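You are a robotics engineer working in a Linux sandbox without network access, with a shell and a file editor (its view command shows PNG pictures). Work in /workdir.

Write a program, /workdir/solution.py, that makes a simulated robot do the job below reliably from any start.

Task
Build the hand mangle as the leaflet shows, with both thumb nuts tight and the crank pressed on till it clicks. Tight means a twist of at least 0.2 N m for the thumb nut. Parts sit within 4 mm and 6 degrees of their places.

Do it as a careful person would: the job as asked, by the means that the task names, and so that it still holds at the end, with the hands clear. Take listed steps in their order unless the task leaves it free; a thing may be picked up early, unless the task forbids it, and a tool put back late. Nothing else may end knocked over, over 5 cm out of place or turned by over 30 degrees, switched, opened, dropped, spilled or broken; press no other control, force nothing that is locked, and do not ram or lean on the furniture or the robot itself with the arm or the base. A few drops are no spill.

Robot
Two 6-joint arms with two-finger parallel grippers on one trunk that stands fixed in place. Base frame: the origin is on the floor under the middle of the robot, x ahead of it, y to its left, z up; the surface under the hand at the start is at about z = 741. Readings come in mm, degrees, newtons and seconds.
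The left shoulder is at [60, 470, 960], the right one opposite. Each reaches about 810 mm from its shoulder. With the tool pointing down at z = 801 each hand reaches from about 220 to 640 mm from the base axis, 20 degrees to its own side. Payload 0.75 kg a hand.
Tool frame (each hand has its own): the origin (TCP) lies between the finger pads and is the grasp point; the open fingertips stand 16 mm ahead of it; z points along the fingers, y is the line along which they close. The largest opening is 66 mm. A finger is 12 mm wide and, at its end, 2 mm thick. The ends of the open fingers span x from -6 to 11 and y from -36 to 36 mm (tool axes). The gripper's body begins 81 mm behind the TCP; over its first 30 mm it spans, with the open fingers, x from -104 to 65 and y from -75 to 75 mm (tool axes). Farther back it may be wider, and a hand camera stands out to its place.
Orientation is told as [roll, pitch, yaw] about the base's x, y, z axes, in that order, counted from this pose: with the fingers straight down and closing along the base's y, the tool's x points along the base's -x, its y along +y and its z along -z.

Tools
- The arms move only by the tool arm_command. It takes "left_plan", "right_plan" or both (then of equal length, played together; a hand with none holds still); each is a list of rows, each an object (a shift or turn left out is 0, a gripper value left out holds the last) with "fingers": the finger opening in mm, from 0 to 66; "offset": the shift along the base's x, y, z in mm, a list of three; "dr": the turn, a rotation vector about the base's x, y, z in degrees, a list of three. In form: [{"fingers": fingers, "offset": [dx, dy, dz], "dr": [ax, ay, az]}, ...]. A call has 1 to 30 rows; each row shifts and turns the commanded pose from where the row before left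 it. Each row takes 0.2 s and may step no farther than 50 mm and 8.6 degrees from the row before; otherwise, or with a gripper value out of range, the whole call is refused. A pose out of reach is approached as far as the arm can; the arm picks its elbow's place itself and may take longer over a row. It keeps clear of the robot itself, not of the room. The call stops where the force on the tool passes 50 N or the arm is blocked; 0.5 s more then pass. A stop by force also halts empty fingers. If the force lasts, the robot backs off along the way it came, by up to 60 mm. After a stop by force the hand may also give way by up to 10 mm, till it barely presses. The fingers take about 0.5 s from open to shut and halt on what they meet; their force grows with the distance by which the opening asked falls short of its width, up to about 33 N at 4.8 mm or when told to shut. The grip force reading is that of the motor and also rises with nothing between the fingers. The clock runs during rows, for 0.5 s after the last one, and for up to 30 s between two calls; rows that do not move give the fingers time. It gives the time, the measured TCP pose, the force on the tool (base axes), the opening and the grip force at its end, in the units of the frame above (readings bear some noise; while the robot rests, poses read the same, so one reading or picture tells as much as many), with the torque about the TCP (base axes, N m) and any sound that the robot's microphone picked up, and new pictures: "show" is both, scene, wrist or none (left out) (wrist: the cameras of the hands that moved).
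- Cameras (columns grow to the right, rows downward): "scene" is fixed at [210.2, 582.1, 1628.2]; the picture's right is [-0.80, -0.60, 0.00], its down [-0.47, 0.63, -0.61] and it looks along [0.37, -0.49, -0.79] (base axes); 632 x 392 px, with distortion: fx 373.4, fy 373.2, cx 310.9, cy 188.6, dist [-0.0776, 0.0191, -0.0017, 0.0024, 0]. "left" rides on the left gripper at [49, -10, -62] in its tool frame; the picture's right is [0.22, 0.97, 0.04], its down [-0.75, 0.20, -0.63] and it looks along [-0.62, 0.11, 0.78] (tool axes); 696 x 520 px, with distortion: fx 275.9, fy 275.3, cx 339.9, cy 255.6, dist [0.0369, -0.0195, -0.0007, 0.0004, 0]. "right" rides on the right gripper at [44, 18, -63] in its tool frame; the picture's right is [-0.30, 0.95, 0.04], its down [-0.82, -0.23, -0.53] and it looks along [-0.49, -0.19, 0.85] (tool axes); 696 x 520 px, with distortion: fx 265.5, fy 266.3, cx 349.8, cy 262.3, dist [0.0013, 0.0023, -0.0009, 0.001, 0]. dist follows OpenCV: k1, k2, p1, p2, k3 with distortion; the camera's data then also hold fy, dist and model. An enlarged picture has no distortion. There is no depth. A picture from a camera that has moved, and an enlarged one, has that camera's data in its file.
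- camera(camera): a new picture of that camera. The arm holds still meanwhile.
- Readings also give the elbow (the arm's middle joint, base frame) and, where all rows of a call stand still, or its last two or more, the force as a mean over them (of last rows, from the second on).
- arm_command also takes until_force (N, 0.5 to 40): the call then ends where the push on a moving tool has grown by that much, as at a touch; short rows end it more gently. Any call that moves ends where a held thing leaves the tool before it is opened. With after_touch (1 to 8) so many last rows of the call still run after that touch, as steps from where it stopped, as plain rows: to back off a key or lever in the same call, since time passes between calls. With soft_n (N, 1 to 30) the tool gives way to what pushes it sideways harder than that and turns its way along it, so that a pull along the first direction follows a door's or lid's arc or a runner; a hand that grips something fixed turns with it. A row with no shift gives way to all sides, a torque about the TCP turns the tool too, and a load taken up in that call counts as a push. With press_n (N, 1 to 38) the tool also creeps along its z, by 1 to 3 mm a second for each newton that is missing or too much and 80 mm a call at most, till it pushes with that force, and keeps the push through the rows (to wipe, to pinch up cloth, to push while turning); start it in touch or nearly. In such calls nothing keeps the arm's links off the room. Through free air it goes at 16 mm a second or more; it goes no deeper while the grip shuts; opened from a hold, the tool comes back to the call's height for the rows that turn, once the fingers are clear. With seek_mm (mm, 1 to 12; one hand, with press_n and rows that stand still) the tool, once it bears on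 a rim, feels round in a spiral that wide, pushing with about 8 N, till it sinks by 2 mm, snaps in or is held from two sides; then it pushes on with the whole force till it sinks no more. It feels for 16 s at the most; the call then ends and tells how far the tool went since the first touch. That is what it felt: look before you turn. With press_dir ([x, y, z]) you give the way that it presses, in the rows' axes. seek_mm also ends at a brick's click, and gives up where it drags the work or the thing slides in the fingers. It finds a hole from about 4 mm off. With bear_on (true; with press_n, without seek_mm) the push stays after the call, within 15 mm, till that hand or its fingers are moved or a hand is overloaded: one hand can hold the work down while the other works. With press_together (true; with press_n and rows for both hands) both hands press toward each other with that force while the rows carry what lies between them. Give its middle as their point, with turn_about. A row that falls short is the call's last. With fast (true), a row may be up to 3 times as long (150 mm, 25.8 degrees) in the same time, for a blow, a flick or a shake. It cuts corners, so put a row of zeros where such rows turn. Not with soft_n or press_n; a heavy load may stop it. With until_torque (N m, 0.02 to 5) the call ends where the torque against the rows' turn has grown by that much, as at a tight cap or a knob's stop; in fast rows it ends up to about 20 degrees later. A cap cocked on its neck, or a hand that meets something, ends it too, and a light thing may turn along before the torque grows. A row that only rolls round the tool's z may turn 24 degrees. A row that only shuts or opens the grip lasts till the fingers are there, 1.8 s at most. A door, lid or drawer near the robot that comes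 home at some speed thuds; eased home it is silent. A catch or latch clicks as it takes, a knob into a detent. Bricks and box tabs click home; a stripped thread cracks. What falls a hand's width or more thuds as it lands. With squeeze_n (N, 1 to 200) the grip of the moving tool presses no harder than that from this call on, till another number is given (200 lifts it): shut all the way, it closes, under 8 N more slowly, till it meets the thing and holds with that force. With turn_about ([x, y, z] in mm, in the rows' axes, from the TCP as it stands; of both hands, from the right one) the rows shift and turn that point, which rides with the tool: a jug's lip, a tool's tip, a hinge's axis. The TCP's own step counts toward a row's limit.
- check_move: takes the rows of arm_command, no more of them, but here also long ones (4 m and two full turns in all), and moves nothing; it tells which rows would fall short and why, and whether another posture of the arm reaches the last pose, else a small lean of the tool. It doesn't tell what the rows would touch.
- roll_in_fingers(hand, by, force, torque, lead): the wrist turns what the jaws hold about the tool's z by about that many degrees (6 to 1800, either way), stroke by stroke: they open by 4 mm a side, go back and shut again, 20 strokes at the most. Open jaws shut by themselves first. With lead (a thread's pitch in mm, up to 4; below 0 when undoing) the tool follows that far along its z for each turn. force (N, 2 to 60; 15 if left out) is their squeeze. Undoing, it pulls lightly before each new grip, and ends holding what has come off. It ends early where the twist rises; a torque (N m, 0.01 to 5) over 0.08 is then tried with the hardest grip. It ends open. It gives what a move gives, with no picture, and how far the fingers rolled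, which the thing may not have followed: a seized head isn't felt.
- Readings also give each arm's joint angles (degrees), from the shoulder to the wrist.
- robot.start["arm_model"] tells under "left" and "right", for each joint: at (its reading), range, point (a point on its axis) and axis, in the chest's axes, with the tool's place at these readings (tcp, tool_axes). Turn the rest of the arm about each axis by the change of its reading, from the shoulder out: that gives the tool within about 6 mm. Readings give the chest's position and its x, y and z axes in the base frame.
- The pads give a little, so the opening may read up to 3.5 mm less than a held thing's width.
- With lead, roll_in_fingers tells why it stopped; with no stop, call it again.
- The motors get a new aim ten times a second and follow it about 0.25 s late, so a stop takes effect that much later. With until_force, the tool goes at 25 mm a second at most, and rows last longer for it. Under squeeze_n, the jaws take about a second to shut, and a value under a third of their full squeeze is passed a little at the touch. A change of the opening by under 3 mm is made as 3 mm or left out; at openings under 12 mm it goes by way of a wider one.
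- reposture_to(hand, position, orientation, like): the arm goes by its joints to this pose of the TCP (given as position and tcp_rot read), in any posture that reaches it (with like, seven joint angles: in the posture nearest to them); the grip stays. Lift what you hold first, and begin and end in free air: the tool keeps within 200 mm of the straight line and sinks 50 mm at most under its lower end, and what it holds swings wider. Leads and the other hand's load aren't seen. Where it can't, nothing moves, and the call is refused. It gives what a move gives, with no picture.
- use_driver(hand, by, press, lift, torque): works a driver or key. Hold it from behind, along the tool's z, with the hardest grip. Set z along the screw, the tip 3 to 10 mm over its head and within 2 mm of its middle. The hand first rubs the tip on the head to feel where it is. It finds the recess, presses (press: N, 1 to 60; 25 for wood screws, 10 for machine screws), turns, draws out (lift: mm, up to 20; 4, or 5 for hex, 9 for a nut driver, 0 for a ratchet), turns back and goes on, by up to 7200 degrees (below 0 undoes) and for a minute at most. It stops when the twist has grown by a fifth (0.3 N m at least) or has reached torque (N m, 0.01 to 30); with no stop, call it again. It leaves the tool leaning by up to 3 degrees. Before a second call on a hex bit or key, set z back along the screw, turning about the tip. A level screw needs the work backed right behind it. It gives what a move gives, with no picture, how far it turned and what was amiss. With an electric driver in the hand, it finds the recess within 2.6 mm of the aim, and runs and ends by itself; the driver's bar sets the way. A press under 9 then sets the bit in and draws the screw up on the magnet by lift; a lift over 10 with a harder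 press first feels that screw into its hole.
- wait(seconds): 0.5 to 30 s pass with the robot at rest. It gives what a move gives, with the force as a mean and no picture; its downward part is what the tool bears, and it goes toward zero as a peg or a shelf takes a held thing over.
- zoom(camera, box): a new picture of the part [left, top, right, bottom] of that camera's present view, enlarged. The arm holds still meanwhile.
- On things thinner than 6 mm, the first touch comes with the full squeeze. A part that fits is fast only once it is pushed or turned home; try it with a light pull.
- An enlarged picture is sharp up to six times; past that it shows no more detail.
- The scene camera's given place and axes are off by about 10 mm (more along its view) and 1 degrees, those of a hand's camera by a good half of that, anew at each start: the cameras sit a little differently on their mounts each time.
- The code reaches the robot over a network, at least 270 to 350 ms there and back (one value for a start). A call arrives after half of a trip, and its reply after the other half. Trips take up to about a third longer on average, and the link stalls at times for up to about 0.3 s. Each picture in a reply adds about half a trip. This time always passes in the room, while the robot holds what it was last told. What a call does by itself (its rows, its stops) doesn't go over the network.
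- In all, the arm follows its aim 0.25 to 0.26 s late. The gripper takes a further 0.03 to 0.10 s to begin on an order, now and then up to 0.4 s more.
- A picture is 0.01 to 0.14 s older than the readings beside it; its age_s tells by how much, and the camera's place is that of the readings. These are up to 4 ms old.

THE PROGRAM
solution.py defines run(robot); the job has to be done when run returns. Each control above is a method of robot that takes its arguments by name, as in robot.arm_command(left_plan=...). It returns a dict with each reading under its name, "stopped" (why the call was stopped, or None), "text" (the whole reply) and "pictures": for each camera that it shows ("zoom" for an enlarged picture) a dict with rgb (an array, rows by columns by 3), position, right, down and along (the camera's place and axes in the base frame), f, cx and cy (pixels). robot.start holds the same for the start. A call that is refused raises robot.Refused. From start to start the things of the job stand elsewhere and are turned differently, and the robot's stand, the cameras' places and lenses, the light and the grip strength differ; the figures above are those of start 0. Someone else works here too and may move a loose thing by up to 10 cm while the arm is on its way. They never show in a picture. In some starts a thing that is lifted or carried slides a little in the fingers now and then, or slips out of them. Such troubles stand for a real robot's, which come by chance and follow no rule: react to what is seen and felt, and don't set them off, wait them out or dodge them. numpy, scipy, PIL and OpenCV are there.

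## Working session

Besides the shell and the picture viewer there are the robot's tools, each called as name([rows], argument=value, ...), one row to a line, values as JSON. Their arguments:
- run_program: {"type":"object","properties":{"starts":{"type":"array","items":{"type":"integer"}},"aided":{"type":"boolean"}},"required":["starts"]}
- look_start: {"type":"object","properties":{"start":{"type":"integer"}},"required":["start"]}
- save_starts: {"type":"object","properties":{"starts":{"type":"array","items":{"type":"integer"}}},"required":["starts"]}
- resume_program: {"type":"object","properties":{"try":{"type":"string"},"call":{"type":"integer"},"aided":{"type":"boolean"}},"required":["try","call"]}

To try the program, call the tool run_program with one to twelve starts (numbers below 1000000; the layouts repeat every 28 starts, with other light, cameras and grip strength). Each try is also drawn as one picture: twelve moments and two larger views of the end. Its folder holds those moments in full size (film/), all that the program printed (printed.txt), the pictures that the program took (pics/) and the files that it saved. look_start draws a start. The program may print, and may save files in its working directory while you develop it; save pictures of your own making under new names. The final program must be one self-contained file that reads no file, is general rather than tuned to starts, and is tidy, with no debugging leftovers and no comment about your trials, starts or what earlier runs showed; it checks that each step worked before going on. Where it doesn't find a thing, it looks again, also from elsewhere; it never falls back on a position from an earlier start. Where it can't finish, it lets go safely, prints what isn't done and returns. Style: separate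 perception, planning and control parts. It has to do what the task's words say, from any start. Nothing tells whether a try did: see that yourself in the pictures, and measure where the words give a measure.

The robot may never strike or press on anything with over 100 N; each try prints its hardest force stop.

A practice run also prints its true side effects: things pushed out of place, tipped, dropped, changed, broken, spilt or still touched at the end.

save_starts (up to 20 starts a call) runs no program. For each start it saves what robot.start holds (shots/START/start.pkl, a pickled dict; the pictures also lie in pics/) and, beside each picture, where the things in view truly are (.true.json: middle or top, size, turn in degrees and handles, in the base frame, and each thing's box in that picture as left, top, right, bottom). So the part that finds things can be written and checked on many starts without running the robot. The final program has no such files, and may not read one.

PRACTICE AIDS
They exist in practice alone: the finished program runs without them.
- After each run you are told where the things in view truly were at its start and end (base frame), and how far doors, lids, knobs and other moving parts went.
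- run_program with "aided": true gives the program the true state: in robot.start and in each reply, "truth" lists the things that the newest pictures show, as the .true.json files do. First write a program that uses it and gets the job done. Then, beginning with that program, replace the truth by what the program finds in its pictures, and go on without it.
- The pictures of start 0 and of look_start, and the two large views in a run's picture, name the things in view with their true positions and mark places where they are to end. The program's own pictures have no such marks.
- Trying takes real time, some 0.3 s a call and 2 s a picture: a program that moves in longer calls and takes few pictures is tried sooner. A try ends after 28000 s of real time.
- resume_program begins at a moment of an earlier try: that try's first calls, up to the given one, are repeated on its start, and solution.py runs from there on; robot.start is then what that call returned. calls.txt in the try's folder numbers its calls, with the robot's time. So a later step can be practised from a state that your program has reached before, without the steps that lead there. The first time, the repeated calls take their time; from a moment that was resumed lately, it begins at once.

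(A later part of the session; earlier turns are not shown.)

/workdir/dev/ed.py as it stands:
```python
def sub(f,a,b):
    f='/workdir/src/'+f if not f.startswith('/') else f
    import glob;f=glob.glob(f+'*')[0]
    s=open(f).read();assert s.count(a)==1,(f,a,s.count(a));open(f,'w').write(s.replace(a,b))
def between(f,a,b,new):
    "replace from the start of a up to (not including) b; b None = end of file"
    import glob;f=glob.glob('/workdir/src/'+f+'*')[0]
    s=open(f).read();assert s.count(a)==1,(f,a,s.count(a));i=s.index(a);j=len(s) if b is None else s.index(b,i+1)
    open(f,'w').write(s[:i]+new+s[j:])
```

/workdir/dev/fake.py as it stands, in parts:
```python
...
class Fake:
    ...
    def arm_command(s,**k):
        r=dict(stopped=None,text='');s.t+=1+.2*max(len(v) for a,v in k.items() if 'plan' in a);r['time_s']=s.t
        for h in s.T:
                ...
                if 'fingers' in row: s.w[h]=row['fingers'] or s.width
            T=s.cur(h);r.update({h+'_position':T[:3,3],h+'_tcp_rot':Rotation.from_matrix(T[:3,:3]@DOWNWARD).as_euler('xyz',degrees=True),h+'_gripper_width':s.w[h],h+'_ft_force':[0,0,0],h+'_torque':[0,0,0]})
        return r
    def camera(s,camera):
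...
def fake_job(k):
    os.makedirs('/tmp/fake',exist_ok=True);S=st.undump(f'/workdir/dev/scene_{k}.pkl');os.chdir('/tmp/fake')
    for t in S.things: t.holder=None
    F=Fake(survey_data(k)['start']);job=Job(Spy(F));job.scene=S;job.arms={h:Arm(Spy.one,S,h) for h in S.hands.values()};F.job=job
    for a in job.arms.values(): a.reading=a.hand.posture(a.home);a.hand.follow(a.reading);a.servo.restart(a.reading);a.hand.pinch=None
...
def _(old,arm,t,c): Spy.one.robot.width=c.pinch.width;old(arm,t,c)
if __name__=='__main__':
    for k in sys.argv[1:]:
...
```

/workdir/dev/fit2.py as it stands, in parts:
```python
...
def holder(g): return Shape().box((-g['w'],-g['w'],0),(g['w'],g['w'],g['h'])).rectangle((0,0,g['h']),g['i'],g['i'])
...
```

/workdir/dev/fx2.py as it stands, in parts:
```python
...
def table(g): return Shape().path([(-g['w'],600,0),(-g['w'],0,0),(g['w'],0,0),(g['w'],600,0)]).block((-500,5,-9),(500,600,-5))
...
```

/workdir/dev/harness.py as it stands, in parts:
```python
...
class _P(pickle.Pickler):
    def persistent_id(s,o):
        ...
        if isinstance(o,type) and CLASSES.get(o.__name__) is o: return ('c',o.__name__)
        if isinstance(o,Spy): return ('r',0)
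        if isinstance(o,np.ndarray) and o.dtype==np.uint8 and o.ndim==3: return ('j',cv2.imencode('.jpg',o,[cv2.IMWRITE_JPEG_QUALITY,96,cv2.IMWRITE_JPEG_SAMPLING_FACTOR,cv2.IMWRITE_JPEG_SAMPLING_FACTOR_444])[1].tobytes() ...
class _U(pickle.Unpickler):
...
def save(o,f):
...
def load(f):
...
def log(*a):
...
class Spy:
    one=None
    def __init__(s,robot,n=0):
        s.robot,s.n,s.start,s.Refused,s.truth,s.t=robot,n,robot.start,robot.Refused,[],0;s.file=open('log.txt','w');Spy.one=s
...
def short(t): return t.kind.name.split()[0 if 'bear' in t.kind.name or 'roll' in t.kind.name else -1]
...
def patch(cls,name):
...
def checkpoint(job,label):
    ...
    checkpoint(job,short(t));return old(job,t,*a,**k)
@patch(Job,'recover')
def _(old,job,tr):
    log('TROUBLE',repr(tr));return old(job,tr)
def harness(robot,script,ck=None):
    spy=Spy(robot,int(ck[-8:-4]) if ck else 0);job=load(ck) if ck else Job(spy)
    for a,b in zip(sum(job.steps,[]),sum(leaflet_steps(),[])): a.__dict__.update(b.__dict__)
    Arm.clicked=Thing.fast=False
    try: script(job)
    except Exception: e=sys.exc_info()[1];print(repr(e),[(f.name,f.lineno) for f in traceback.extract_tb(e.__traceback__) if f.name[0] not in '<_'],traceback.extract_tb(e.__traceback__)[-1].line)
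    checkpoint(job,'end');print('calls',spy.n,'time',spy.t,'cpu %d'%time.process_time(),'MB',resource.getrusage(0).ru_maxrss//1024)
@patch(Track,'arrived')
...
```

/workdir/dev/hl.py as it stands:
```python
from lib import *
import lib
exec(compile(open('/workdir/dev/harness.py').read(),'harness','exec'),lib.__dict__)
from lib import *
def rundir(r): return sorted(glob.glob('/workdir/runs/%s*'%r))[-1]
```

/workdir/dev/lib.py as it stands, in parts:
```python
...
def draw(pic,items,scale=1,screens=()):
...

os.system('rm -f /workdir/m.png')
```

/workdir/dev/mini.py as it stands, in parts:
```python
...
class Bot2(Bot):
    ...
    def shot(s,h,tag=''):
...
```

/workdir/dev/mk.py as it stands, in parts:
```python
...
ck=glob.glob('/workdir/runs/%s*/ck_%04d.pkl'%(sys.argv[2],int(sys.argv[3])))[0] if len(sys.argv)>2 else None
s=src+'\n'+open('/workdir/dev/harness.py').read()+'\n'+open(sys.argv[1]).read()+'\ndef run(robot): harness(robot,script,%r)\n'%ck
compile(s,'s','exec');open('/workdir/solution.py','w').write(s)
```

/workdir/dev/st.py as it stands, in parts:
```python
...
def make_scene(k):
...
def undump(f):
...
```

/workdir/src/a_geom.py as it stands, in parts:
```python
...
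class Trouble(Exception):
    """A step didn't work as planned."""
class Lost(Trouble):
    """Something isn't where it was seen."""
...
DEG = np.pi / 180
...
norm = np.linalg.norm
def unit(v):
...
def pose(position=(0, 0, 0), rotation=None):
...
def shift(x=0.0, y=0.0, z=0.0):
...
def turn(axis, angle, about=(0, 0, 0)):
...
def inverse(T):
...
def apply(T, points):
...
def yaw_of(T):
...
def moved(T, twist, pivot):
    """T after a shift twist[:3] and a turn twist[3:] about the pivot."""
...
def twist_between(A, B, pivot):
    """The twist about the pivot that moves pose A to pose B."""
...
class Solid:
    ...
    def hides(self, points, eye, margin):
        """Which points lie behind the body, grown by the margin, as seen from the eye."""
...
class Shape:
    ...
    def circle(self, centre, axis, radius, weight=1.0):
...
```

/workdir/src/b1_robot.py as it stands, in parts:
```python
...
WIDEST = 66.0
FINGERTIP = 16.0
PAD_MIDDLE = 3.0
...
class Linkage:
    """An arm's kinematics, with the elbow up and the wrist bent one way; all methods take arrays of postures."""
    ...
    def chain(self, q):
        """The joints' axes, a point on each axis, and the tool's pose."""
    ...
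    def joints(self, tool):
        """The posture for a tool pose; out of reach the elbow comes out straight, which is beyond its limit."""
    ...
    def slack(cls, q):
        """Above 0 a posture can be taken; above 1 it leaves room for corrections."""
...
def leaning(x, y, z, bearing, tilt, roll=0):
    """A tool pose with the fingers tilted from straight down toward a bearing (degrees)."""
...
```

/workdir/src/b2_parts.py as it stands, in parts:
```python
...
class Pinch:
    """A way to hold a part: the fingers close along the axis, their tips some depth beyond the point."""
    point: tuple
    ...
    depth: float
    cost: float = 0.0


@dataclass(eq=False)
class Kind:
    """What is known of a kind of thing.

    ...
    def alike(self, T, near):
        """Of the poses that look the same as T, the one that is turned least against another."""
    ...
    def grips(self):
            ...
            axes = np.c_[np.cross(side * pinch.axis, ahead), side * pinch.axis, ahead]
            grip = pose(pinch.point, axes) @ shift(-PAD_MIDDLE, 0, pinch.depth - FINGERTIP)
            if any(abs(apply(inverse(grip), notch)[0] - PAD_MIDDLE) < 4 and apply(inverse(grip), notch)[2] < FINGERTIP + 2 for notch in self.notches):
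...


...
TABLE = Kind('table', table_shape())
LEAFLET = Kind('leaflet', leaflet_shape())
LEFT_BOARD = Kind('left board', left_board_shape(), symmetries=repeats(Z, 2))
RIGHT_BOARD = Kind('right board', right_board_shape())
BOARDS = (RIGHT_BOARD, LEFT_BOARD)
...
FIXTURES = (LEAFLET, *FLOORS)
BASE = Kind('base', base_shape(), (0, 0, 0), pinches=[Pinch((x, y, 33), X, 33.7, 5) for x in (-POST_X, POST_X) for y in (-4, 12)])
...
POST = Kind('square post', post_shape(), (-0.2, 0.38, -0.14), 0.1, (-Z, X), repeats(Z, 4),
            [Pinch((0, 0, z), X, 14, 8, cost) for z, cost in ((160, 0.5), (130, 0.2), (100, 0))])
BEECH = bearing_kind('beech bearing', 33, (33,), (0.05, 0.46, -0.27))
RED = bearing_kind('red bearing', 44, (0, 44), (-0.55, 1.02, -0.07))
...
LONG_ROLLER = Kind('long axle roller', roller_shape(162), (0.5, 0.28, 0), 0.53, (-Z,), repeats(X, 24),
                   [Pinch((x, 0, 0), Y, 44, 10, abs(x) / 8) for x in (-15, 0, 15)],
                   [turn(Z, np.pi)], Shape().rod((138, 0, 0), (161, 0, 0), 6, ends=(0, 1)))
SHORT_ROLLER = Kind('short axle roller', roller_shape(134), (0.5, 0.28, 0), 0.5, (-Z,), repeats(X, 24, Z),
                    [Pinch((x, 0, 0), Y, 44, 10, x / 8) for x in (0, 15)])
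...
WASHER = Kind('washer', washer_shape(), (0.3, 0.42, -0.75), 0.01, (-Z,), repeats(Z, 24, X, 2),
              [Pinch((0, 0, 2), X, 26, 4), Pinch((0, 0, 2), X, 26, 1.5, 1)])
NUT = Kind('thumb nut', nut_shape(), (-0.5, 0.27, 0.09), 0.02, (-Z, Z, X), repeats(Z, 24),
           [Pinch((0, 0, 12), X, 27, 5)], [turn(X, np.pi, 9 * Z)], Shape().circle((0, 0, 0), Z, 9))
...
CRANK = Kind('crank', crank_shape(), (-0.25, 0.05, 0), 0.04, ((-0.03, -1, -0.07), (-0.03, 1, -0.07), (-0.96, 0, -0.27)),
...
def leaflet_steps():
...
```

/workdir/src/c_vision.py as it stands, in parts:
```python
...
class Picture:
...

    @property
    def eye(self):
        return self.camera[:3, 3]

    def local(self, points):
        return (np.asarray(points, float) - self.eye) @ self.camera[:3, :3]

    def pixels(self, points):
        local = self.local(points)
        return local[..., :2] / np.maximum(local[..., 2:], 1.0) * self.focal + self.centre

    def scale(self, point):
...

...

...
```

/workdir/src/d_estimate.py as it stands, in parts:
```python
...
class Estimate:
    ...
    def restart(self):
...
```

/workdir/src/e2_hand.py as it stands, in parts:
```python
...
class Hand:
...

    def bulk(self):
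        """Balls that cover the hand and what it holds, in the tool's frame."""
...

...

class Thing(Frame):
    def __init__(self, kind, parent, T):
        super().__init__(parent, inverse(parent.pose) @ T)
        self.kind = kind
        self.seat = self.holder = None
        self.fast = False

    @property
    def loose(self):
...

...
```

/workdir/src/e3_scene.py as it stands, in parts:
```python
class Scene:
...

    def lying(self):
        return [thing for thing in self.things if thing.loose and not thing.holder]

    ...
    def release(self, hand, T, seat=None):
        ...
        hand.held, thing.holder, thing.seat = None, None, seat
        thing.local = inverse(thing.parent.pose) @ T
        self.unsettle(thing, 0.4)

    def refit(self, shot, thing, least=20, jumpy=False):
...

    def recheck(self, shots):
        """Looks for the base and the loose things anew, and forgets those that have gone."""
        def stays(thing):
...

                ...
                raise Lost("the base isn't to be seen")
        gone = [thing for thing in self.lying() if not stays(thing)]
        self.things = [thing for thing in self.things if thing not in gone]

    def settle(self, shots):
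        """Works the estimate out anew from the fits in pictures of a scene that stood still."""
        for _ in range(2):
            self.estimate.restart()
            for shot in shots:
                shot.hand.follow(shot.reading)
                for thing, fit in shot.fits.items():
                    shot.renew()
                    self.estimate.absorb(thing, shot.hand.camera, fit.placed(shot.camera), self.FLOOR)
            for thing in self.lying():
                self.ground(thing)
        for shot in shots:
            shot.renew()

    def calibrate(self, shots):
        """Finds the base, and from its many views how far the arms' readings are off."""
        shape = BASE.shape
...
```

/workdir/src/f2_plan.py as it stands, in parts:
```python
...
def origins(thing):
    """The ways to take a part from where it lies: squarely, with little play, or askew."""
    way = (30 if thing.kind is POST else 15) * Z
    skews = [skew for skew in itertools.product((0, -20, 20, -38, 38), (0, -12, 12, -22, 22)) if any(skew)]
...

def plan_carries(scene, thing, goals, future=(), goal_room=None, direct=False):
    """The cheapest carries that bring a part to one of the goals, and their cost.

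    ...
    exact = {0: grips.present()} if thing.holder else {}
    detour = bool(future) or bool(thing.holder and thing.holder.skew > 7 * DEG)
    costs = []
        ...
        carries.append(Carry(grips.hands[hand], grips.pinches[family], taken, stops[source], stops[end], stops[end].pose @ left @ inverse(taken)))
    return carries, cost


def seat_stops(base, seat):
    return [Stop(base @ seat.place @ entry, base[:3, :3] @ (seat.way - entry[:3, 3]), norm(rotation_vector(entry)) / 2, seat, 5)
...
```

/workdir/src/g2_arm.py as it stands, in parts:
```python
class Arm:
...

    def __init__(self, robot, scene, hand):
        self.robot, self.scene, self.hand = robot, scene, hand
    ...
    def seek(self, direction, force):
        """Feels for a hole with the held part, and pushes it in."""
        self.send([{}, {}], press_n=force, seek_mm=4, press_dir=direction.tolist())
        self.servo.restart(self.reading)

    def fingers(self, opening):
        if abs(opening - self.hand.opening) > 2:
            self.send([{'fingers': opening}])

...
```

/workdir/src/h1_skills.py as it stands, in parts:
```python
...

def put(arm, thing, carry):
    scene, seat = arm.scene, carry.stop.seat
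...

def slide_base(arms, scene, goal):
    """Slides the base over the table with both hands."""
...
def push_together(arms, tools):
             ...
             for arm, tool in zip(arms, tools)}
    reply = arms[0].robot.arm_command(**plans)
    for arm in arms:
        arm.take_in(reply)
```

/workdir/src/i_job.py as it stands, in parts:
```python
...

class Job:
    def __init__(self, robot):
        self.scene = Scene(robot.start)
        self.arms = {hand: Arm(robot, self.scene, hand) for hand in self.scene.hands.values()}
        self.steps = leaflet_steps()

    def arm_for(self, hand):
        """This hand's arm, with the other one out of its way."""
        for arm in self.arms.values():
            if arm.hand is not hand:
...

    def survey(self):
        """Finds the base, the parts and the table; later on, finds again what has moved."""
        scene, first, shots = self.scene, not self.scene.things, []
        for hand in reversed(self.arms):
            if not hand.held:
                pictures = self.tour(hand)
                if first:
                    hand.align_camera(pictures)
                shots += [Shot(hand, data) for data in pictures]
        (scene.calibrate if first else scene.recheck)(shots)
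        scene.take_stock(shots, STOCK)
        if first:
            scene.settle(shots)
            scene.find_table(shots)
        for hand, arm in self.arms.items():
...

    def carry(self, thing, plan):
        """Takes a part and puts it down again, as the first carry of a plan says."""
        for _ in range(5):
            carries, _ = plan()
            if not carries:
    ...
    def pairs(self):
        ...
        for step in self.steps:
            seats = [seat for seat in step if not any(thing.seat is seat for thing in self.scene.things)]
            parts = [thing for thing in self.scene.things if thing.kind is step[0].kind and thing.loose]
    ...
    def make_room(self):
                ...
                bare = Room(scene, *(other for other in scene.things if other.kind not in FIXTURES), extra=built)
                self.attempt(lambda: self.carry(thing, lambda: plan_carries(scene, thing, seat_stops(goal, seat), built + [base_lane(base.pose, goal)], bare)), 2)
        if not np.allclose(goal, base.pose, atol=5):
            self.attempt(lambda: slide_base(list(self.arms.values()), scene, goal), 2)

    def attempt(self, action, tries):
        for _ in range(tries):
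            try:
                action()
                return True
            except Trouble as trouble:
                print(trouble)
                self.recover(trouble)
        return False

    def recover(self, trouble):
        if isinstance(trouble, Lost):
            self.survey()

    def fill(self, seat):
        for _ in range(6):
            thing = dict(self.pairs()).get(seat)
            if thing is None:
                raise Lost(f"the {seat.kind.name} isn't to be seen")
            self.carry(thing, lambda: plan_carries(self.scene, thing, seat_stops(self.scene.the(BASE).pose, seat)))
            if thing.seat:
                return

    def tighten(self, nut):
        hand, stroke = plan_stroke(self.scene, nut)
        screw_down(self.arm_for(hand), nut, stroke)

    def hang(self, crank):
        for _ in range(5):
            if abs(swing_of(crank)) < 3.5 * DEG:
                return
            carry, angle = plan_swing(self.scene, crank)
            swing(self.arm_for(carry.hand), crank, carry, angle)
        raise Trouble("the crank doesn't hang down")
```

```bash
cd /workdir/dev; cp -r ../src /tmp/src_040; python - <<'E'
from ed import *
between('g2','    def __init__(self, robot, scene, hand):','    @property\n    def aim','''    def __init__(self, robot, scene, hand, pair):
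        self.robot, self.scene, self.hand, self.pair = robot, scene, hand, pair
        self.reading = hand.joints.reading
        self.servo = Servo(hand.linkage, self.reading)
        self.home = leaning(280, np.sign(hand.linkage.shoulder[1]) * 500, 1100, 0, 0)
        self.reply = self.shot = None
        self.clicked = self.shut = False

    def take_in(self, reply, anew):
        hand = self.hand
        self.reply, self.reading = reply, hand.linkage.joints(tool_reading(reply, hand.name))
        hand.opening = reply[hand.name + '_gripper_width']
        hand.follow(self.reading)
        self.clicked |= any(sound in str(reply.get('heard')) for sound in ('snap', 'click'))
        if anew:
            self.servo.restart(self.reading)

    def command(self, plans, **until):
        """Plays plans; returns True if they were ended early, which is a trouble unless a condition for it is given."""
        reply = self.robot.arm_command(**plans, **until)
        for arm in self.pair:
            arm.take_in(reply, reply['stopped'] or 'press_n' in until)
        if reply['stopped'] and (not until or 'limit' in reply['stopped']):
            raise Lost(reply['stopped'])
        if self.hand.emptied:
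            raise Lost(f'the {self.hand.held.kind.name} has slipped out of the fingers')
        return bool(reply['stopped'])

    def send(self, rows, **until):
        return any(self.command({self.hand.name + '_plan': rows[first:first + self.ROWS]}, **until) for first in range(0, len(rows), self.ROWS))

''')
sub('g2','''press_dir=direction.tolist())
        self.servo.restart(self.reading)
''','''press_dir=direction.tolist())
''')
sub('g2','''    def fingers(self, opening):
''','''    def fingers(self, opening):
        self.shut = not opening
''')
sub('h1','''    reply = arms[0].robot.arm_command(**plans)
    for arm in arms:
        arm.take_in(reply)''','''    arms[0].command(plans)''')
sub('e2','''    def bulk(self):''','''    @property
    def emptied(self):
        return bool(self.held) and self.opening < 0.4 * self.pinch.width

    def bulk(self):''')
sub('e2','''        self.fast = False
''','''        self.fast = False
        self.lift = 30 if kind is POST else 15
''')
sub('e2','''class Thing(Frame):
''','''class Thing(Frame):
    """A thing in the scene; it is fast once screwed or clicked on, and comes clear when it is raised by its lift."""

''')
sub('e2','''    @property
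    def solids(self):''','''    @property
    def misfit(self):
        """How far it sits from its seat's place, as a share of what is allowed; a nut may still stand high."""
        place = self.kind.alike(self.seat.place, self.local)
        twist = twist_between(place, self.local, place[:3, 3])
        axle = place[:3, :3] @ self.kind.axle
        twist[2] -= (self.kind is NUT) * np.clip(twist[2], 0, 8)
        return max(norm(twist[:3]) / 4, norm(twist[3:] - twist[3:] @ axle * axle) / max(6 * DEG, 3 / self.kind.shape.radius))

    @property
    def solids(self):''')
sub('f2',"way = (30 if thing.kind is POST else 15) * Z","way = thing.lift * Z")
sub('e3','''    def lying(self):''','''    def part_in(self, seat):
        return next((thing for thing in self.things if thing.seat is seat), None)

    def lying(self):''')
sub('e3','''        thing.local = inverse(thing.parent.pose) @ T
        self.unsettle(thing, 0.4)
''','''        thing.local, thing.lift = inverse(thing.parent.pose) @ T, max(15, seat.way[2] if seat else 0)
        self.unsettle(thing, 0.4)

    def drop(self, hand):
        """Forgets the thing that has fallen out of a hand."""
        self.things.remove(hand.held)
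        hand.held = None
''')
between('h1','def put(arm','def slide_base','''def leave(arm, track, opening):
    """Lets go of a held part at the end of its line."""
    thing, seat = track.thing, track.seat
    arm.relax()
    drops = seat and thing.kind not in (NUT, CRANK)
    rest = thing.kind.alike(track.anchor.pose @ seat.place, thing.pose) if drops else thing.pose if seat else track.part(0)
    arm.scene.release(arm.hand, rest, seat)
    let_go(arm, opening)


def check_seat(arm, thing):
    """Looks at a part that has been put in its seat, from elsewhere too if in doubt; one that doesn't sit right counts as loose."""
    seen = not arm.scene.observe(arm.snap(), thing)
    for view in plan_views(arm.scene, arm.hand, thing, 170, 2 * (not seen or thing.misfit > 1)):
        arm.travel(view)
        arm.scene.unsettle(thing, 0.3)
        seen |= not arm.scene.observe(arm.snap(), thing)
    if not seen or thing.misfit > 1.3:
        thing.seat = None
        raise (Trouble if seen else Lost)(f"the {thing.kind.name} doesn't sit in its place")


def put(arm, thing, carry):
    """Brings a held part to its seat or to a place on the table; if it doesn't go in, it is drawn out again."""
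    track = Track(arm.scene, thing, carry)
    bring_over(arm, track)
    try:
        ({LONG_ROLLER: bed_in, SHORT_ROLLER: bed_in, CRANK: press_on}.get(thing.kind, lower) if track.seat else descend)(arm, track)
        if not track.arrived():
            raise (Trouble if track.seat else Lost)(f"the {thing.kind.name} doesn't go into its place")
    except Trouble:
        if not arm.hand.emptied:
            arm.push(track.tool(track.length + HEADROOM), pace=10)
        raise
    leave(arm, track, carry.stop.opening(carry.pinch))
    if track.seat and not thing.fast:
        check_seat(arm, thing)
    else:
        arm.look(thing)


def lay_aside(arm):
    """Puts the held part down on the table by feel alone."""
    carry = plan_aside(arm.scene, arm.hand.held)
    track = Track(arm.scene, arm.hand.held, carry)
    arm.travel(track.tool(track.length + HEADROOM))
    descend(arm, track)
    leave(arm, track, carry.stop.opening(carry.pinch))


''')
sub('f2','''def seat_stops(''','''def plan_aside(scene, thing):
    """The best carry of a held part to anywhere on the table."""
    carries = plan_carries(scene, thing, free_stops(scene, thing, Room(scene, thing).bodies), direct=True)
    if not carries:
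        raise Trouble(f'there is no room to put the {thing.kind.name} down')
    return carries[0]


def seat_stops(''')
sub('f2','detour = bool(future) or bool(thing.holder and','detour = bool(future) or bool(not direct and thing.holder and')
sub('f2','to one of the goals, and their cost.','to one of the goals.')
sub('f2','    return carries, cost\n','    return carries\n')
open('/workdir/src/f3_route.py','a').write('''

def plan_views(scene, hand, thing, distance, count):
    """Poses from which a hand's camera sees a thing from some distance, from sides as different as can be."""
    if not count:
        return []
    tools = np.array([leaning(0, 0, 0, *angles) for angles in itertools.product(range(0, 360, 30), (10, 35, 60), range(0, 360, 45))])
    rays = (tools @ hand.camera.local)[:, :3, :3] @ unit((0, -0.3, 1))
    eyes = thing.middle - distance * rays
    tools[:, :3, 3] = eyes - (tools @ hand.camera.local)[:, :3, 3]
    good = (Linkage.slack(hand.posture(tools)) > 0.6) & (lean_of(rays) < 55 * DEG)
    if good.any():
        good[good] = np.minimum(*Room(scene, hand.held).clearance(hand, tools[good], hand.bulk())) > 20
    screens, points = scene.bodies(thing), apply(thing.pose, thing.kind.shape.core)
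    merits = np.array([1 - np.any([solid.hides(points, eye, -1) for solid in screens], 0).mean() for eye in eyes[good]])
    views, taken = [], [unit(thing.middle - hand.camera.pose[:3, 3])]
    for _ in range(min(count, good.sum())):
        best = (merits - (rays[good] @ np.transpose(taken)).max(1)).argmax()
        views.append(tools[good][best])
        taken.append(rays[good][best])
    return views
''')
between('i_job','class Job:','    def arm_for','''class Job:
    TRIES = 6

    def __init__(self, robot):
        self.scene, self.steps, self.arms = Scene(robot.start), leaflet_steps(), {}
        for hand in self.scene.hands.values():
            self.arms[hand] = Arm(robot, self.scene, hand, self.arms.values())

''')
sub('i_job','carries, _ = plan()','carries = plan()')
sub('i_job','if not any(thing.seat is seat for thing in self.scene.things)]','if not self.scene.part_in(seat)]')
E
sed -n '/def core/,/def edges/p' ../src/a_geom.py; sed -n '/def hides/,/^class Shape/p' ../src/a_geom.py; sed -n '/^def search_pose/,$p' ../src/c_vision.py
```

```text
    def core(self):
        """Points spread through the first two bodies."""
        rng = np.random.default_rng(0)
        return np.concatenate([rng.dirichlet(np.full(len(s.vertices), 2.5 / len(s.vertices)), count) @ s.vertices
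                               for s, count in zip(self.solids, (30, 15))])

    @cached_property
    def skin(self):
        """Points along its edges and outlines."""
        points = np.concatenate([self.edges(1e4 * axis)[:, :3] for axis in (X, Y, Z)])
        return points[np.unique(np.rint(points / 9), axis=0, return_index=True)[1]]

    def edges(self, eye):
    def hides(self, points, eye, margin):
        """Which points lie behind the body, grown by the margin, as seen from the eye."""
        start = points @ self.planes[:, :3].T + self.planes[:, 3] - margin
        slope = (eye - points) @ self.planes[:, :3].T
        crossing = -start / np.where(np.abs(slope) < 1e-9, 1e-9, slope)
        enter = np.where(slope < 0, crossing, 0).max(1)
        leave = np.where(slope >= 0, crossing, 1).min(1)
        return np.maximum(enter, 0) < np.minimum(leave, 1)


class Shape:
def search_pose(pictures, shape, T, pivot, basis, screens=()):
    """The best poses within the basis' freedom, as far as that shows, by an annealed random search on blurred edges."""
    outlines = [outline for outline in (Outline(p, shape, T, screens, 160) for p in pictures) if len(outline)]
    if not outlines:
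        return []
    rng = np.random.default_rng(0)
    jacobian = np.concatenate([outline.jacobian(pivot) for outline in outlines]) @ basis
    _, gains, directions = np.linalg.svd(jacobian / np.sqrt(len(jacobian)), full_matrices=False)
    if gains[0] < 1.5:
        return []
    basis, gains = basis @ directions[gains >= 1.5].T, gains[gains >= 1.5]
    total = sum(outline.weights.sum() for outline in outlines)
    effort = int(np.clip(0.2 * np.prod(1 + gains / 3), 6, 24))
    cloud = rng.normal(size=(100 * effort, len(gains))) * 1.2
    cloud[0] = 0
    for spread in [s for s in (17, 9, 5) if s < gains[0]] + [3, 3, 1]:
        score = sum(outline.match(cloud @ basis.T, pivot, spread) for outline in outlines) / total
        score -= 0.004 * (cloud ** 2).sum(1)
        order = list(np.argsort(-score)[:600])
        leaders = []
        while order and len(leaders) < effort:
            leaders.append(cloud[order[0]])
            apart = norm((cloud[order] - leaders[-1]) * gains, axis=1) > 0.6 * spread + 1
            order = list(np.array(order)[apart])
        steps = np.minimum(0.35 * (spread + 1) / np.maximum(gains, 1e-6), 0.5)
        cloud = np.repeat(leaders, 50, 0)
        cloud = np.r_[leaders, cloud + rng.normal(size=cloud.shape) * steps * rng.uniform(0.3, 1.2, (len(cloud), 1))]
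    return [moved(T, basis @ leader, pivot) for leader in leaders]


def refine_pose(pictures, shape, T, expected, pivot, basis, screens=(), reaches=(6, 3)):
    """Robust least squares on the nearest edges, drawn toward the expected pose as the basis allows."""
    state = np.linalg.lstsq(basis, twist_between(expected, T, pivot), rcond=1e-6)[0]
    information, gradient, match, count = np.zeros((6, 6)), np.zeros(6), 0.0, 0
    for reach in reaches:
        T = moved(expected, basis @ state, pivot)
        outlines = [outline for outline in (Outline(p, shape, T, screens) for p in pictures) if len(outline)]
        if not outlines:
            break
        offsets, strengths = (np.concatenate(part) for part in zip(*(o.nearby_edges(reach) for o in outlines)))
        full = np.concatenate([o.jacobian(pivot) for o in outlines])
        weights = np.concatenate([o.weights for o in outlines])
        noise = np.hypot(0.5, 0.12 * norm(full[:, :3], axis=1))
        worth = np.concatenate([np.full(len(o), min(1.0, o.pitch / 25)) for o in outlines]) / noise ** 2
        jacobian, step, count = full @ basis, np.zeros(len(state)), len(full)
        for width in np.geomspace(reach / 2, reach / 4, 7):
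            error = offsets - (jacobian @ step)[:, None]
            likely = strengths * np.exp(-0.5 * (error / np.hypot(width, noise)[:, None]) ** 2)
            best = (np.arange(count), likely.argmax(1))
            trust = likely[best] * weights * worth
            system = jacobian.T @ (jacobian * trust[:, None]) + np.eye(len(state))
            step = np.linalg.solve(system, jacobian.T @ (trust * offsets[best]) - state)
        state = state + step
        information = full.T @ (full * trust[:, None])
        gradient = full.T @ (trust * (offsets[best] - jacobian @ step))
        match = likely[best] @ weights / weights.sum()
    return Fit(moved(expected, basis @ state, pivot), pivot, information, gradient, match, count)


def fit_pose(pictures, shape, expected, pivot, basis, screens=(), tries=2):
    """The best fit of a shape near its expected pose."""
    starts = [expected] + (search_pose(pictures, shape, expected, pivot, basis, screens)[:tries] if tries else [])
    fits = [refine_pose(pictures, shape, T, expected, pivot, basis, screens) for T in starts]
    to_state = np.linalg.pinv(basis, 1e-6)
    return max(fits, key=lambda fit: fit.match - 0.003 * norm(to_state @ twist_between(expected, fit.pose, pivot)) ** 2)
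```

```bash
cd /workdir/dev; python - <<'E'
from ed import *
sub('h1','''    arm.relax()
    drops = seat''','''    drops = seat''')
sub('h1','''    arm.scene.release(arm.hand, rest, seat)
''','''    arm.scene.release(arm.hand, rest, seat)
    arm.relax()
''')
sub('h1','''pace=10)
        raise
''','''pace=10)
            raise
''')
sub('i_job','''    TRIES = 6

''','')
sub('i_job','''hand, self.arms.values())
''','''hand, self.arms.values())
        self.troubled = self.lost = True
''')
between('i_job','    def survey(self):','    def carry(','''    def survey(self):
        """Finds the base, the parts and the table; later on, finds again what has moved."""
        scene, first, shots = self.scene, len(self.scene.things) < 2, []
        for hand in reversed(self.arms):
            if not hand.held:
                pictures = self.tour(hand)
                if first:
                    hand.align_camera(pictures)
                shots += [Shot(hand, data) for data in pictures]
        (scene.explore if first else scene.recheck)(shots)
        for hand, arm in self.arms.items():
            hand.follow(arm.reading)

''')
sub('i_job','''self.attempt(lambda: self.carry(thing, lambda: plan_carries(scene, thing, seat_stops(goal, seat), built + [base_lane(base.pose, goal)], bare)), 2)''',
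'''future = built + [base_lane(base.pose, goal)]
                self.carry(thing, lambda: plan_carries(scene, thing, seat_stops(goal, seat), future, bare))''')
between('i_job','            self.attempt(lambda: slide_base',None,'''            slide_base(list(self.arms.values()), scene, goal)

    def fill(self, seat):
        for _ in range(6):
            if self.scene.part_in(seat):
                return
            thing = dict(self.pairs())[seat]
            if thing is None:
                raise Lost(f"the {seat.kind.name} isn't to be seen")
            self.carry(thing, lambda: plan_carries(self.scene, thing, seat_stops(self.scene.the(BASE).pose, seat)))
        raise Trouble(f"the {seat.kind.name} doesn't get nearer to its place")

    def tighten(self, nut):
        hand, stroke = plan_stroke(self.scene, nut)
        screw_down(self.arm_for(hand), nut, stroke)

    def hang(self, crank):
        for _ in range(6):
            if abs(swing_of(crank)) < 3.5 * DEG:
                return
            carry, angle = plan_swing(self.scene, crank)
            swing(self.arm_for(carry.hand), crank, carry, angle)
        raise Trouble("the crank doesn't hang down")

    def free_hands(self, wholly):
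        """Lets go of all but a carried part, and of that too if asked or if it isn't seen in the fingers."""
        for hand, arm in self.arms.items():
            if hand.emptied:
                self.scene.drop(hand)
            if arm.shut and not hand.held:
                let_go(arm, min(hand.opening + 14, WIDEST))
        for hand, arm in self.arms.items():
            if hand.held and (wholly or not self.scene.find_in_hand(arm.snap())):
                self.lost = True
                lay_aside(self.arm_for(hand))

    def attempt(self, action, *arguments, tries=7):
        """Does something, and after a trouble puts things right and tries again; returns whether it has worked."""
        for number in range(tries):
            try:
                self.free_hands(wholly=number % 3 == 0)
                if self.lost:
                    self.survey()
                    self.lost = False
                action(*arguments)
                return True
            except Trouble as trouble:
                print('Trouble:', trouble)
                self.lost |= isinstance(trouble, Lost)
        return False

    def build(self):
        """Goes through the leaflet's steps, as far as they can be done."""
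        self.attempt(self.make_room, tries=4)
        for step in self.steps:
            if not all(self.attempt(self.fill, seat) for seat in step):
                return
            for part in map(self.scene.part_in, step):
                if part.kind in (NUT, CRANK):
                    self.attempt(self.tighten if part.kind is NUT else self.hang, part, tries=4)

    def stand_clear(self):
        for action in (lambda: self.free_hands(wholly=True), *(arm.park for arm in self.arms.values())):
            try:
                action()
            except Trouble as trouble:
                print('Trouble:', trouble)

    def undone(self):
        for seat in itertools.chain(*self.steps):
            part = self.scene.part_in(seat)
            if not part or part.misfit > 1.5:
                yield f"a {seat.kind.name} isn't in its place"
            elif part.kind is NUT and not part.fast:
                yield "a thumb nut isn't tight"


def run(robot):
    job = Job(robot)
    try:
        job.build()
    finally:
        job.stand_clear()
        undone = list(job.undone())
        print('Not done: ' + '; '.join(undone) if undone else 'The mangle is built.')
''')
sub('i_job','self.troubled = self.lost = True','self.lost = True')
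between('e3','        gone = [thing for thing in self.lying() if not stays','    def settle(','''        gone = [thing for thing in self.lying() if not stays(thing)]
        self.things = [thing for thing in self.things if thing not in gone]
        missing = self.take_stock(shots, STOCK)
        for thing in gone:
            if thing.kind in missing:
                missing.remove(thing.kind)
                self.things.append(thing)

    def explore(self, shots):
        """Finds everything for the first time."""
        self.things = []
        self.calibrate(shots)
        if set(self.take_stock(shots, STOCK)) & set(BOARDS):
            self.things = []
            raise Lost("a board isn't to be seen")
        self.settle(shots)
        self.find_table(shots)

''')
sub('e3','"""Looks for the base and the loose things anew, and forgets those that have gone."""','"""Looks for the base and the loose things anew; one that shows nowhere is kept where it was, for a closer look."""')
sub('e3','''    def recheck(self''','''    def find_in_hand(self, shot):
        """Looks for a held part that may have swung round between the pads; returns whether it is seen."""
        thing, fits = shot.hand.held, []
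        if not self.observe(shot, thing):
            return True
        was = thing.local
        for angle in range(-80, 81, 20):
            thing.local = turn(Y, angle * DEG, np.array([PAD_MIDDLE, 0, 10])) @ was
            fits.append(fit_pose([shot], thing.kind.shape, thing.pose, thing.middle, 1.5 * thing.leeway()))
        best = max(fits, key=lambda fit: fit.match * fit.count / (fit.count + 20))
        thing.local = inverse(thing.parent.pose) @ best.pose if best.match > 0.6 else was
        self.unsettle(thing, 0.5)
        return bool(self.refit(shot, thing))

    def recheck(self''')
E
python - <<'E'
import re
s=open('/workdir/dev/harness.py').read()
s=s.replace('''@patch(Job,'recover')
def _(old,job,tr):
    log('TROUBLE',repr(tr));return old(job,tr)
''','''_print=print
def print(*a,**k):
    if a and a[0]=='Trouble:':
        e=sys.exc_info()[1];w='>'.join(f.name for f in traceback.extract_tb(e.__traceback__) if f.name[0] not in '<_' and f.name not in('attempt','send','command','follow','carry','fill'))
        log('TROUBLE',Spy.one.n,repr(e),w);_print('T',Spy.one.n,str(e)[:90],w);Spy.one.troubles+=1
        if Spy.one.troubles>=Spy.most: raise SystemError('enough')
    else: _print(*a,**k)
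for _n in('survey','tighten','hang','make_room'):
    @patch(Job,_n)
    def _(old,job,*a,_n=_n):
        checkpoint(job,_n);return old(job,*a)
for _n in('explore','recheck'):
    @patch(Scene,_n)
    def _(old,S,shots,*a,_n=_n):
        if Spy.one: save((S,shots),'survey_%04d.pkl'%Spy.one.n)
        was=list(S.things);old(S,shots,*a)
        log('SURVEY gone',[(short(t),t.middle) for t in was if t not in S.things],'new',[(short(t),t.middle,int(t.tilt/DEG)) for t in S.things if was and t not in was],'missing',[k.name for k in Counter(STOCK)-Counter(t.kind for t in S.things)])
@patch(None,'swing')
def _(old,arm,cr,c,a):
    log('SWING',arm.hand.name,c.pinch.point,'%.0f by %.0f'%(swing_of(cr)/DEG,a/DEG));old(arm,cr,c,a)
@patch(None,'slide_base')
def _(old,arms,S,g):
    b=S.the(BASE);f=lambda T:np.r_[T[:2,3],yaw_of(T)/DEG];log('SLIDE',f(b.pose),f(g));old(arms,S,g);log('SLID',f(b.pose))
''')
s=s.replace("    one=None\n","    one=None;troubles=0;most=5\n")
s=s.replace("    Arm.clicked=Thing.fast=False\n","    for a in job.arms.values(): a.pair=job.arms.values()\n")
s=s.replace("        if isinstance(o,Spy): return ('r',0)\n","        if isinstance(o,(Spy,type({}.values()))): return ('r',0)\n")
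s=s.replace("    checkpoint(job,'end');","    _print(list(job.undone())[:3]);checkpoint(job,'end');")
open('/workdir/dev/harness.py','w').write(s)
s=open('/workdir/dev/fake.py').read()
s=s.replace("job.arms={h:Arm(Spy.one,S,h) for h in S.hands.values()};F.job=job","job.arms={};job.arms.update({h:Arm(Spy.one,S,h,job.arms.values()) for h in S.hands.values()});F.job=job;job.lost=False")
s=s.replace("t.holder=None\n    F=","t.holder=None;t.fast=False;t.lift=30 if t.kind is POST else 15\n    F=")
s=s.replace("r=dict(stopped=None,text='')","r=dict(stopped='torque' if 'until_torque' in k else None,text='',heard='snap')").replace("h+'_torque':[0,0,0]","h+'_torque':[0,0,1]")
s=s[:s.index("if __name__")]+'''@patch(None,'screw_down')
def _(old,*a): Spy.one.robot.width=27;old(*a)
@patch(Job,'attempt')
def _(old,job,action,*a,**k):
    try: action(*a)
    except Trouble as e:
        th=dict(job.pairs()).get(a[0]) if a else None
        print('  ',e,[f.name for f in traceback.extract_tb(e.__traceback__) if f.name[0] not in '<_'],*((th.pose[:3,3].round(),'held' if th.holder else '') if th else ()))
        if th:
            save(job,'/tmp/fake/fail_%s_%s.pkl'%(job.k,short(th)))
            if th.holder: th.holder.held=None;th.holder=None
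            th.parent=job.scene.the(BASE);th.local=a[0].place;th.seat=a[0]
    return True
if __name__=='__main__':
    lib.checkpoint=lambda *a:0
    for k in sys.argv[1:]:
        job=fake_job(int(k));job.k=k;t=time.process_time();job.build();os.system('cp log.txt log%s.txt'%k)
        print(k,'calls',Spy.one.n,'time %d cpu %d'%(Spy.one.t,time.process_time()-t),'picks',open('log.txt').read().count('PICK'),[l.strip() for l in open('log.txt') if 'SLIDE' in l],list(job.undone()),flush=True)
'''
open('/workdir/dev/fake.py','w').write(s)
E
python fake.py 0 1 3 5 6 8 13 15 18 2>&1 | tail -40
```

```text
   no hand can bring the beech bearing to its place ['make_room', 'carry']
   no hand can bring the square post to its place ['fill', 'carry'] [ 566. -247.  748.] 
   no hand can bring the beech bearing to its place ['fill', 'carry'] [632. -54. 742.] 
   no hand can bring the washer to its place ['fill', 'carry'] [ 374. -341.  757.] 
0 calls 570 time 831 cpu 86 picks 21 [] ["a crank isn't in its place"]
   no hand can bring the square post to its place ['fill', 'carry'] [ 674. -230.  742.] 
   no hand can bring the red bearing to its place ['fill', 'carry'] [ 618. -200.  742.] 
   no hand can bring the washer to its place ['fill', 'carry'] [ 445. -313.  784.] held
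1 calls 626 time 929 cpu 114 picks 23 ['SLIDE [ 595.6   32.3 -111.2] [465.6  32.3 -99.2]'] ["a crank isn't in its place"]
3 calls 661 time 962 cpu 50 picks 24 ['SLIDE [544.4 -63.2 -91.3] [414.4 -13.2 -91.3]'] ["a crank isn't in its place"]
   no hand can bring the crank to its place ['make_room', 'carry']
   no hand can bring the square post to its place ['fill', 'carry'] [ 575. -213.  749.] 
   no hand can bring the thumb nut to its place ['fill', 'carry'] [623. -95. 743.] 
5 calls 633 time 930 cpu 65 picks 24 [] ["a crank isn't in its place"]
   no hand can bring the pressure spring to its place ['make_room', 'carry']
   no hand can bring the square post to its place ['fill', 'carry'] [ 626. -201.  746.] 
   no hand can bring the top bar to its place ['fill', 'carry'] [477. 313. 745.] 
   no hand can bring the washer to its place ['fill', 'carry'] [ 425. -339.  755.] 
6 calls 594 time 872 cpu 88 picks 22 [] ["a crank isn't in its place"]
8 calls 692 time 991 cpu 51 picks 26 ['SLIDE [ 484.9 -147.4 -108. ] [ 364.9  -87.4 -100. ]'] ["a crank isn't in its place"]
   no hand can bring the square post to its place ['fill', 'carry'] [ 598. -191.  749.] 
13 calls 687 time 1022 cpu 66 picks 25 ['SLIDE [561.7  49.5 -96.4] [461.7  59.5 -96.4]'] ["a crank isn't in its place"]
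   no hand can bring the beech bearing to its place ['make_room', 'carry']
   no hand can bring the square post to its place ['fill', 'carry'] [ 619. -197.  802.] held
   no hand can turn the crank ['hang', 'plan_swing']
15 calls 634 time 930 cpu 48 picks 25 [] ["a crank isn't in its place"]
18 calls 683 time 1008 cpu 86 picks 25 ['SLIDE [468.1  59.4 -85.5] [428.1  49.4 -93.5]'] ["a crank isn't in its place"]
```

```bash
cd /workdir/dev; cat > top2.py <<'E'
from hl import *
import st
def top(S,extra=(),sc=.52):
    im=np.full((int(640*sc),int(1230*sc),3),255,np.uint8)
    P=lambda p:np.int32(np.rint(np.c_[(580-np.atleast_2d(p)[:,1])*sc,(830-np.atleast_2d(p)[:,0])*sc]))
    for t in sorted(S.things,key=lambda t:t.middle[2]):
        for s in t.solids: cv2.polylines(im,[cv2.convexHull(P(s.vertices))],True,(170,170,170) if t.kind in FIXTURES else (0,120,0) if not t.loose else (0,0,200),1)
        if t.loose: cv2.putText(im,short(t)[:3],tuple(P(t.middle)[0]+(-9,3)),0,.33,(200,0,0))
    for s in extra: cv2.polylines(im,[cv2.convexHull(P(s.vertices))],True,(255,140,0),1)
    for y in(-470,470):
        for r in(590,730): cv2.circle(im,tuple(P([60,y])[0]),int(r*sc),(225,225,160))
    return im
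if __name__=='__main__':
    ims=[]
    for k in sys.argv[1:]:
        S=st.undump(f'/workdir/dev/scene_{k}.pkl') if k.isdigit() else load(glob.glob(k)[0]).scene
        ims.append(top(S));cv2.putText(ims[-1],k[-14:],(5,18),0,.6,(0,0,0))
    if len(ims)%2: ims.append(ims[0]*0)
    cv2.imwrite('/workdir/m.png',np.vstack([np.hstack(ims[i:i+2]) for i in range(0,len(ims),2)])[...,::-1])
E
python top2.py 0 1 5 6 13 15
```

```text
(no output)
```

View /workdir/m.png

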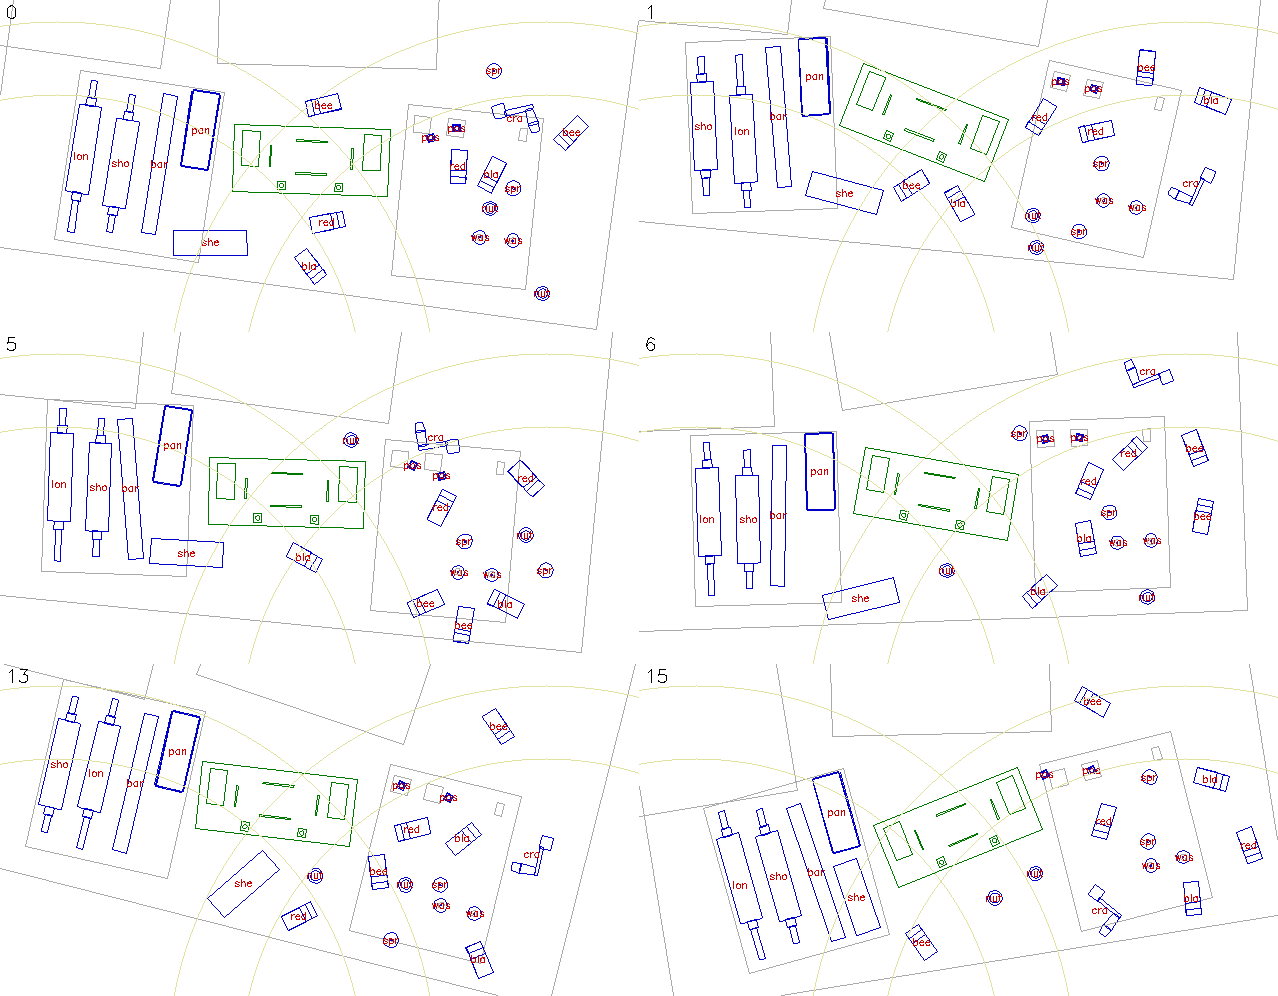

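```bash
cd /workdir/dev; cat > ph.py <<'E'
from st import *
ims=[]
for k in (0,5,13,15):
    S,shots=make_scene(k);S2=undump(f'scene_{k}.pkl');P=[t for t in S2.things if t.kind is POST];c=np.mean([t.pose[:3,3] for t in P],0)+15*Z
    for s in shots: s.hand=S2.hands[s.hand.name];s.renew()
    for s in sorted(shots,key=lambda s:-s.sight(RED.shape,shift(*c)))[:2]:
        im=draw(s,[(RIGHT_BOARD.shape,S2.the(RIGHT_BOARD).pose)],2);u=(s.pixels(c[None])[0]*2).astype(int)
        im=np.pad(im,((200,200),(200,200),(0,0)));ims.append(im[u[1]+70:u[1]+330,u[0]+50:u[0]+350])
cv2.imwrite('/workdir/m.png',np.vstack([np.hstack(ims[i::2]) for i in(0,1)])[...,::-1])
E
python ph.py
```

```text
(no output)
```

View /workdir/m.png

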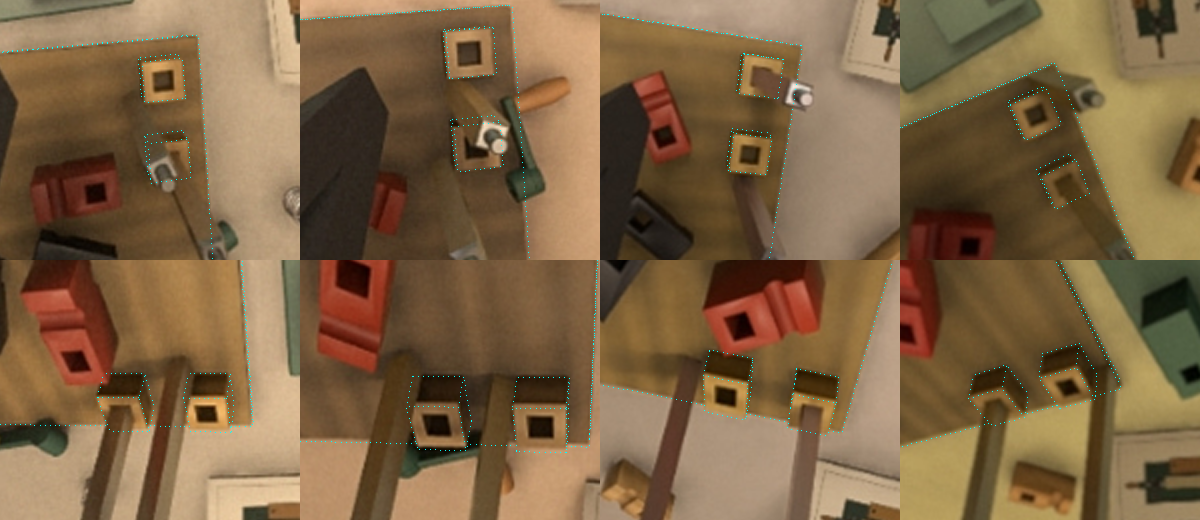

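```bash
cd /workdir/dev; python - <<'E'
from ed import *
sub('b2','''the fingers close along the axis, their tips some depth beyond the point."""''','''the fingers close along the axis, their tips some depth beyond the point and maybe aside of it."""''')
sub('b2','''    cost: float = 0.0


@dataclass(eq=False)
class Kind''','''    cost: float = 0.0
    aside: float = 0.0


@dataclass(eq=False)
class Kind''')
sub('b2','shift(-PAD_MIDDLE, 0, pinch.depth - FINGERTIP)','shift(pinch.aside - PAD_MIDDLE, 0, pinch.depth - FINGERTIP)')
sub('b2',"((160, 0.5), (130, 0.2), (100, 0))])","((160, 0.5), (130, 0.2), (100, 0))] + [Pinch((0, 0, 110), X, 14, 3, 2)])")
sub('b2',"Pinch((0, 0, 2), X, 26, 1.5, 1)])","*(Pinch((0, 0, 2), X, 26, 1.5, 1 + abs(aside) / 4, aside) for aside in (0, -4.5, 4.5))])")
sub('i_job',"if not part or part.misfit > 1.5:","if not part or (part.kind is not CRANK and part.misfit > 1.5):")
E
cat > why.py <<'E'
from hl import *
import st,copy
def why(S,th):
    G=Grips(S,th);room=Room(S,th);bare=Room(S,*(t for t in S.things if t.kind not in (TABLE,LEAFLET)))
    O=origins(th);f=lambda r:min((G.costs(o,r).min()+o.toll,i) for i,o in enumerate(O))
    s='%s %s reach %.1f/%d bare %.1f/%d room %.1f/%d'%(short(th),th.middle.round(),*f(None),*f(bare),*f(room))
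    if f(room)[0]>f(bare)[0]+4:
        for t in sorted((t for t in S.things if t is not th and t.kind not in(TABLE,LEAFLET,LEFT_BOARD)),key=lambda t:norm(t.skin-th.middle,axis=1).min())[:5]: s+=' -%s %.1f'%(short(t),f(Room(S,th,t))[0])
    return s
if __name__=='__main__':
  for k in sys.argv[1:]:
    S=st.undump(f'/workdir/dev/scene_{k}.pkl')
    for t in S.things: t.holder=None;t.lift=30 if t.kind is POST else 15
    for th in S.lying():
        if min(Grips(S,th).costs(o,Room(S,th)).min()+o.toll for o in origins(th)[:2])>5: print(k,why(S,th),flush=True)
E
python why.py 0 1 2 3 5 6 8 13 15 18
```

```text
0 beech [629. -40. 759.] reach 11.8/17 bare 12.0/17 room inf/0 -base 14.1 -board inf -pan inf -post inf -red inf
0 crank [ 603. -411.  759.] reach 6.1/3 bare 6.6/2 room 6.7/2
2 beech [ 688. -385.  759.] reach 6.5/3 bare 6.5/3 room 6.6/3
2 crank [ 690. -476.  753.] reach 6.2/2 bare 7.1/2 room 7.1/2
5 nut [623. -94. 752.] reach 0.4/0 bare 0.6/0 room 11.3/6 -base 1.0 -board 11.3 -post 11.3 -crank 11.3 -post 11.3
5 crank [ 628. -259.  756.] reach 4.1/0 bare 5.7/0 room inf/0 -board 9.0 -post inf -post inf -red inf -base inf
6 spring [ 636. -152.  754.] reach 0.3/0 bare 1.4/0 room inf/0 -board 9.9 -post 9.5 -base inf -post inf -red inf
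6 crank [ 755. -399.  750.] reach 4.3/0 bare 10.5/0 room inf/0 -board inf -red inf -beech 10.7 -post inf -red inf
8 black [ 216. -463.  747.] reach 0.5/0 bare 6.5/6 room 6.5/6
15 beech [ 758. -291.  764.] reach 9.2/7 bare 10.1/7 room inf/0 -board inf -post 12.3 -post inf -spring inf -base inf
18 beech [ 643. -303.  766.] reach 7.5/7 bare 7.5/7 room 7.5/7
```

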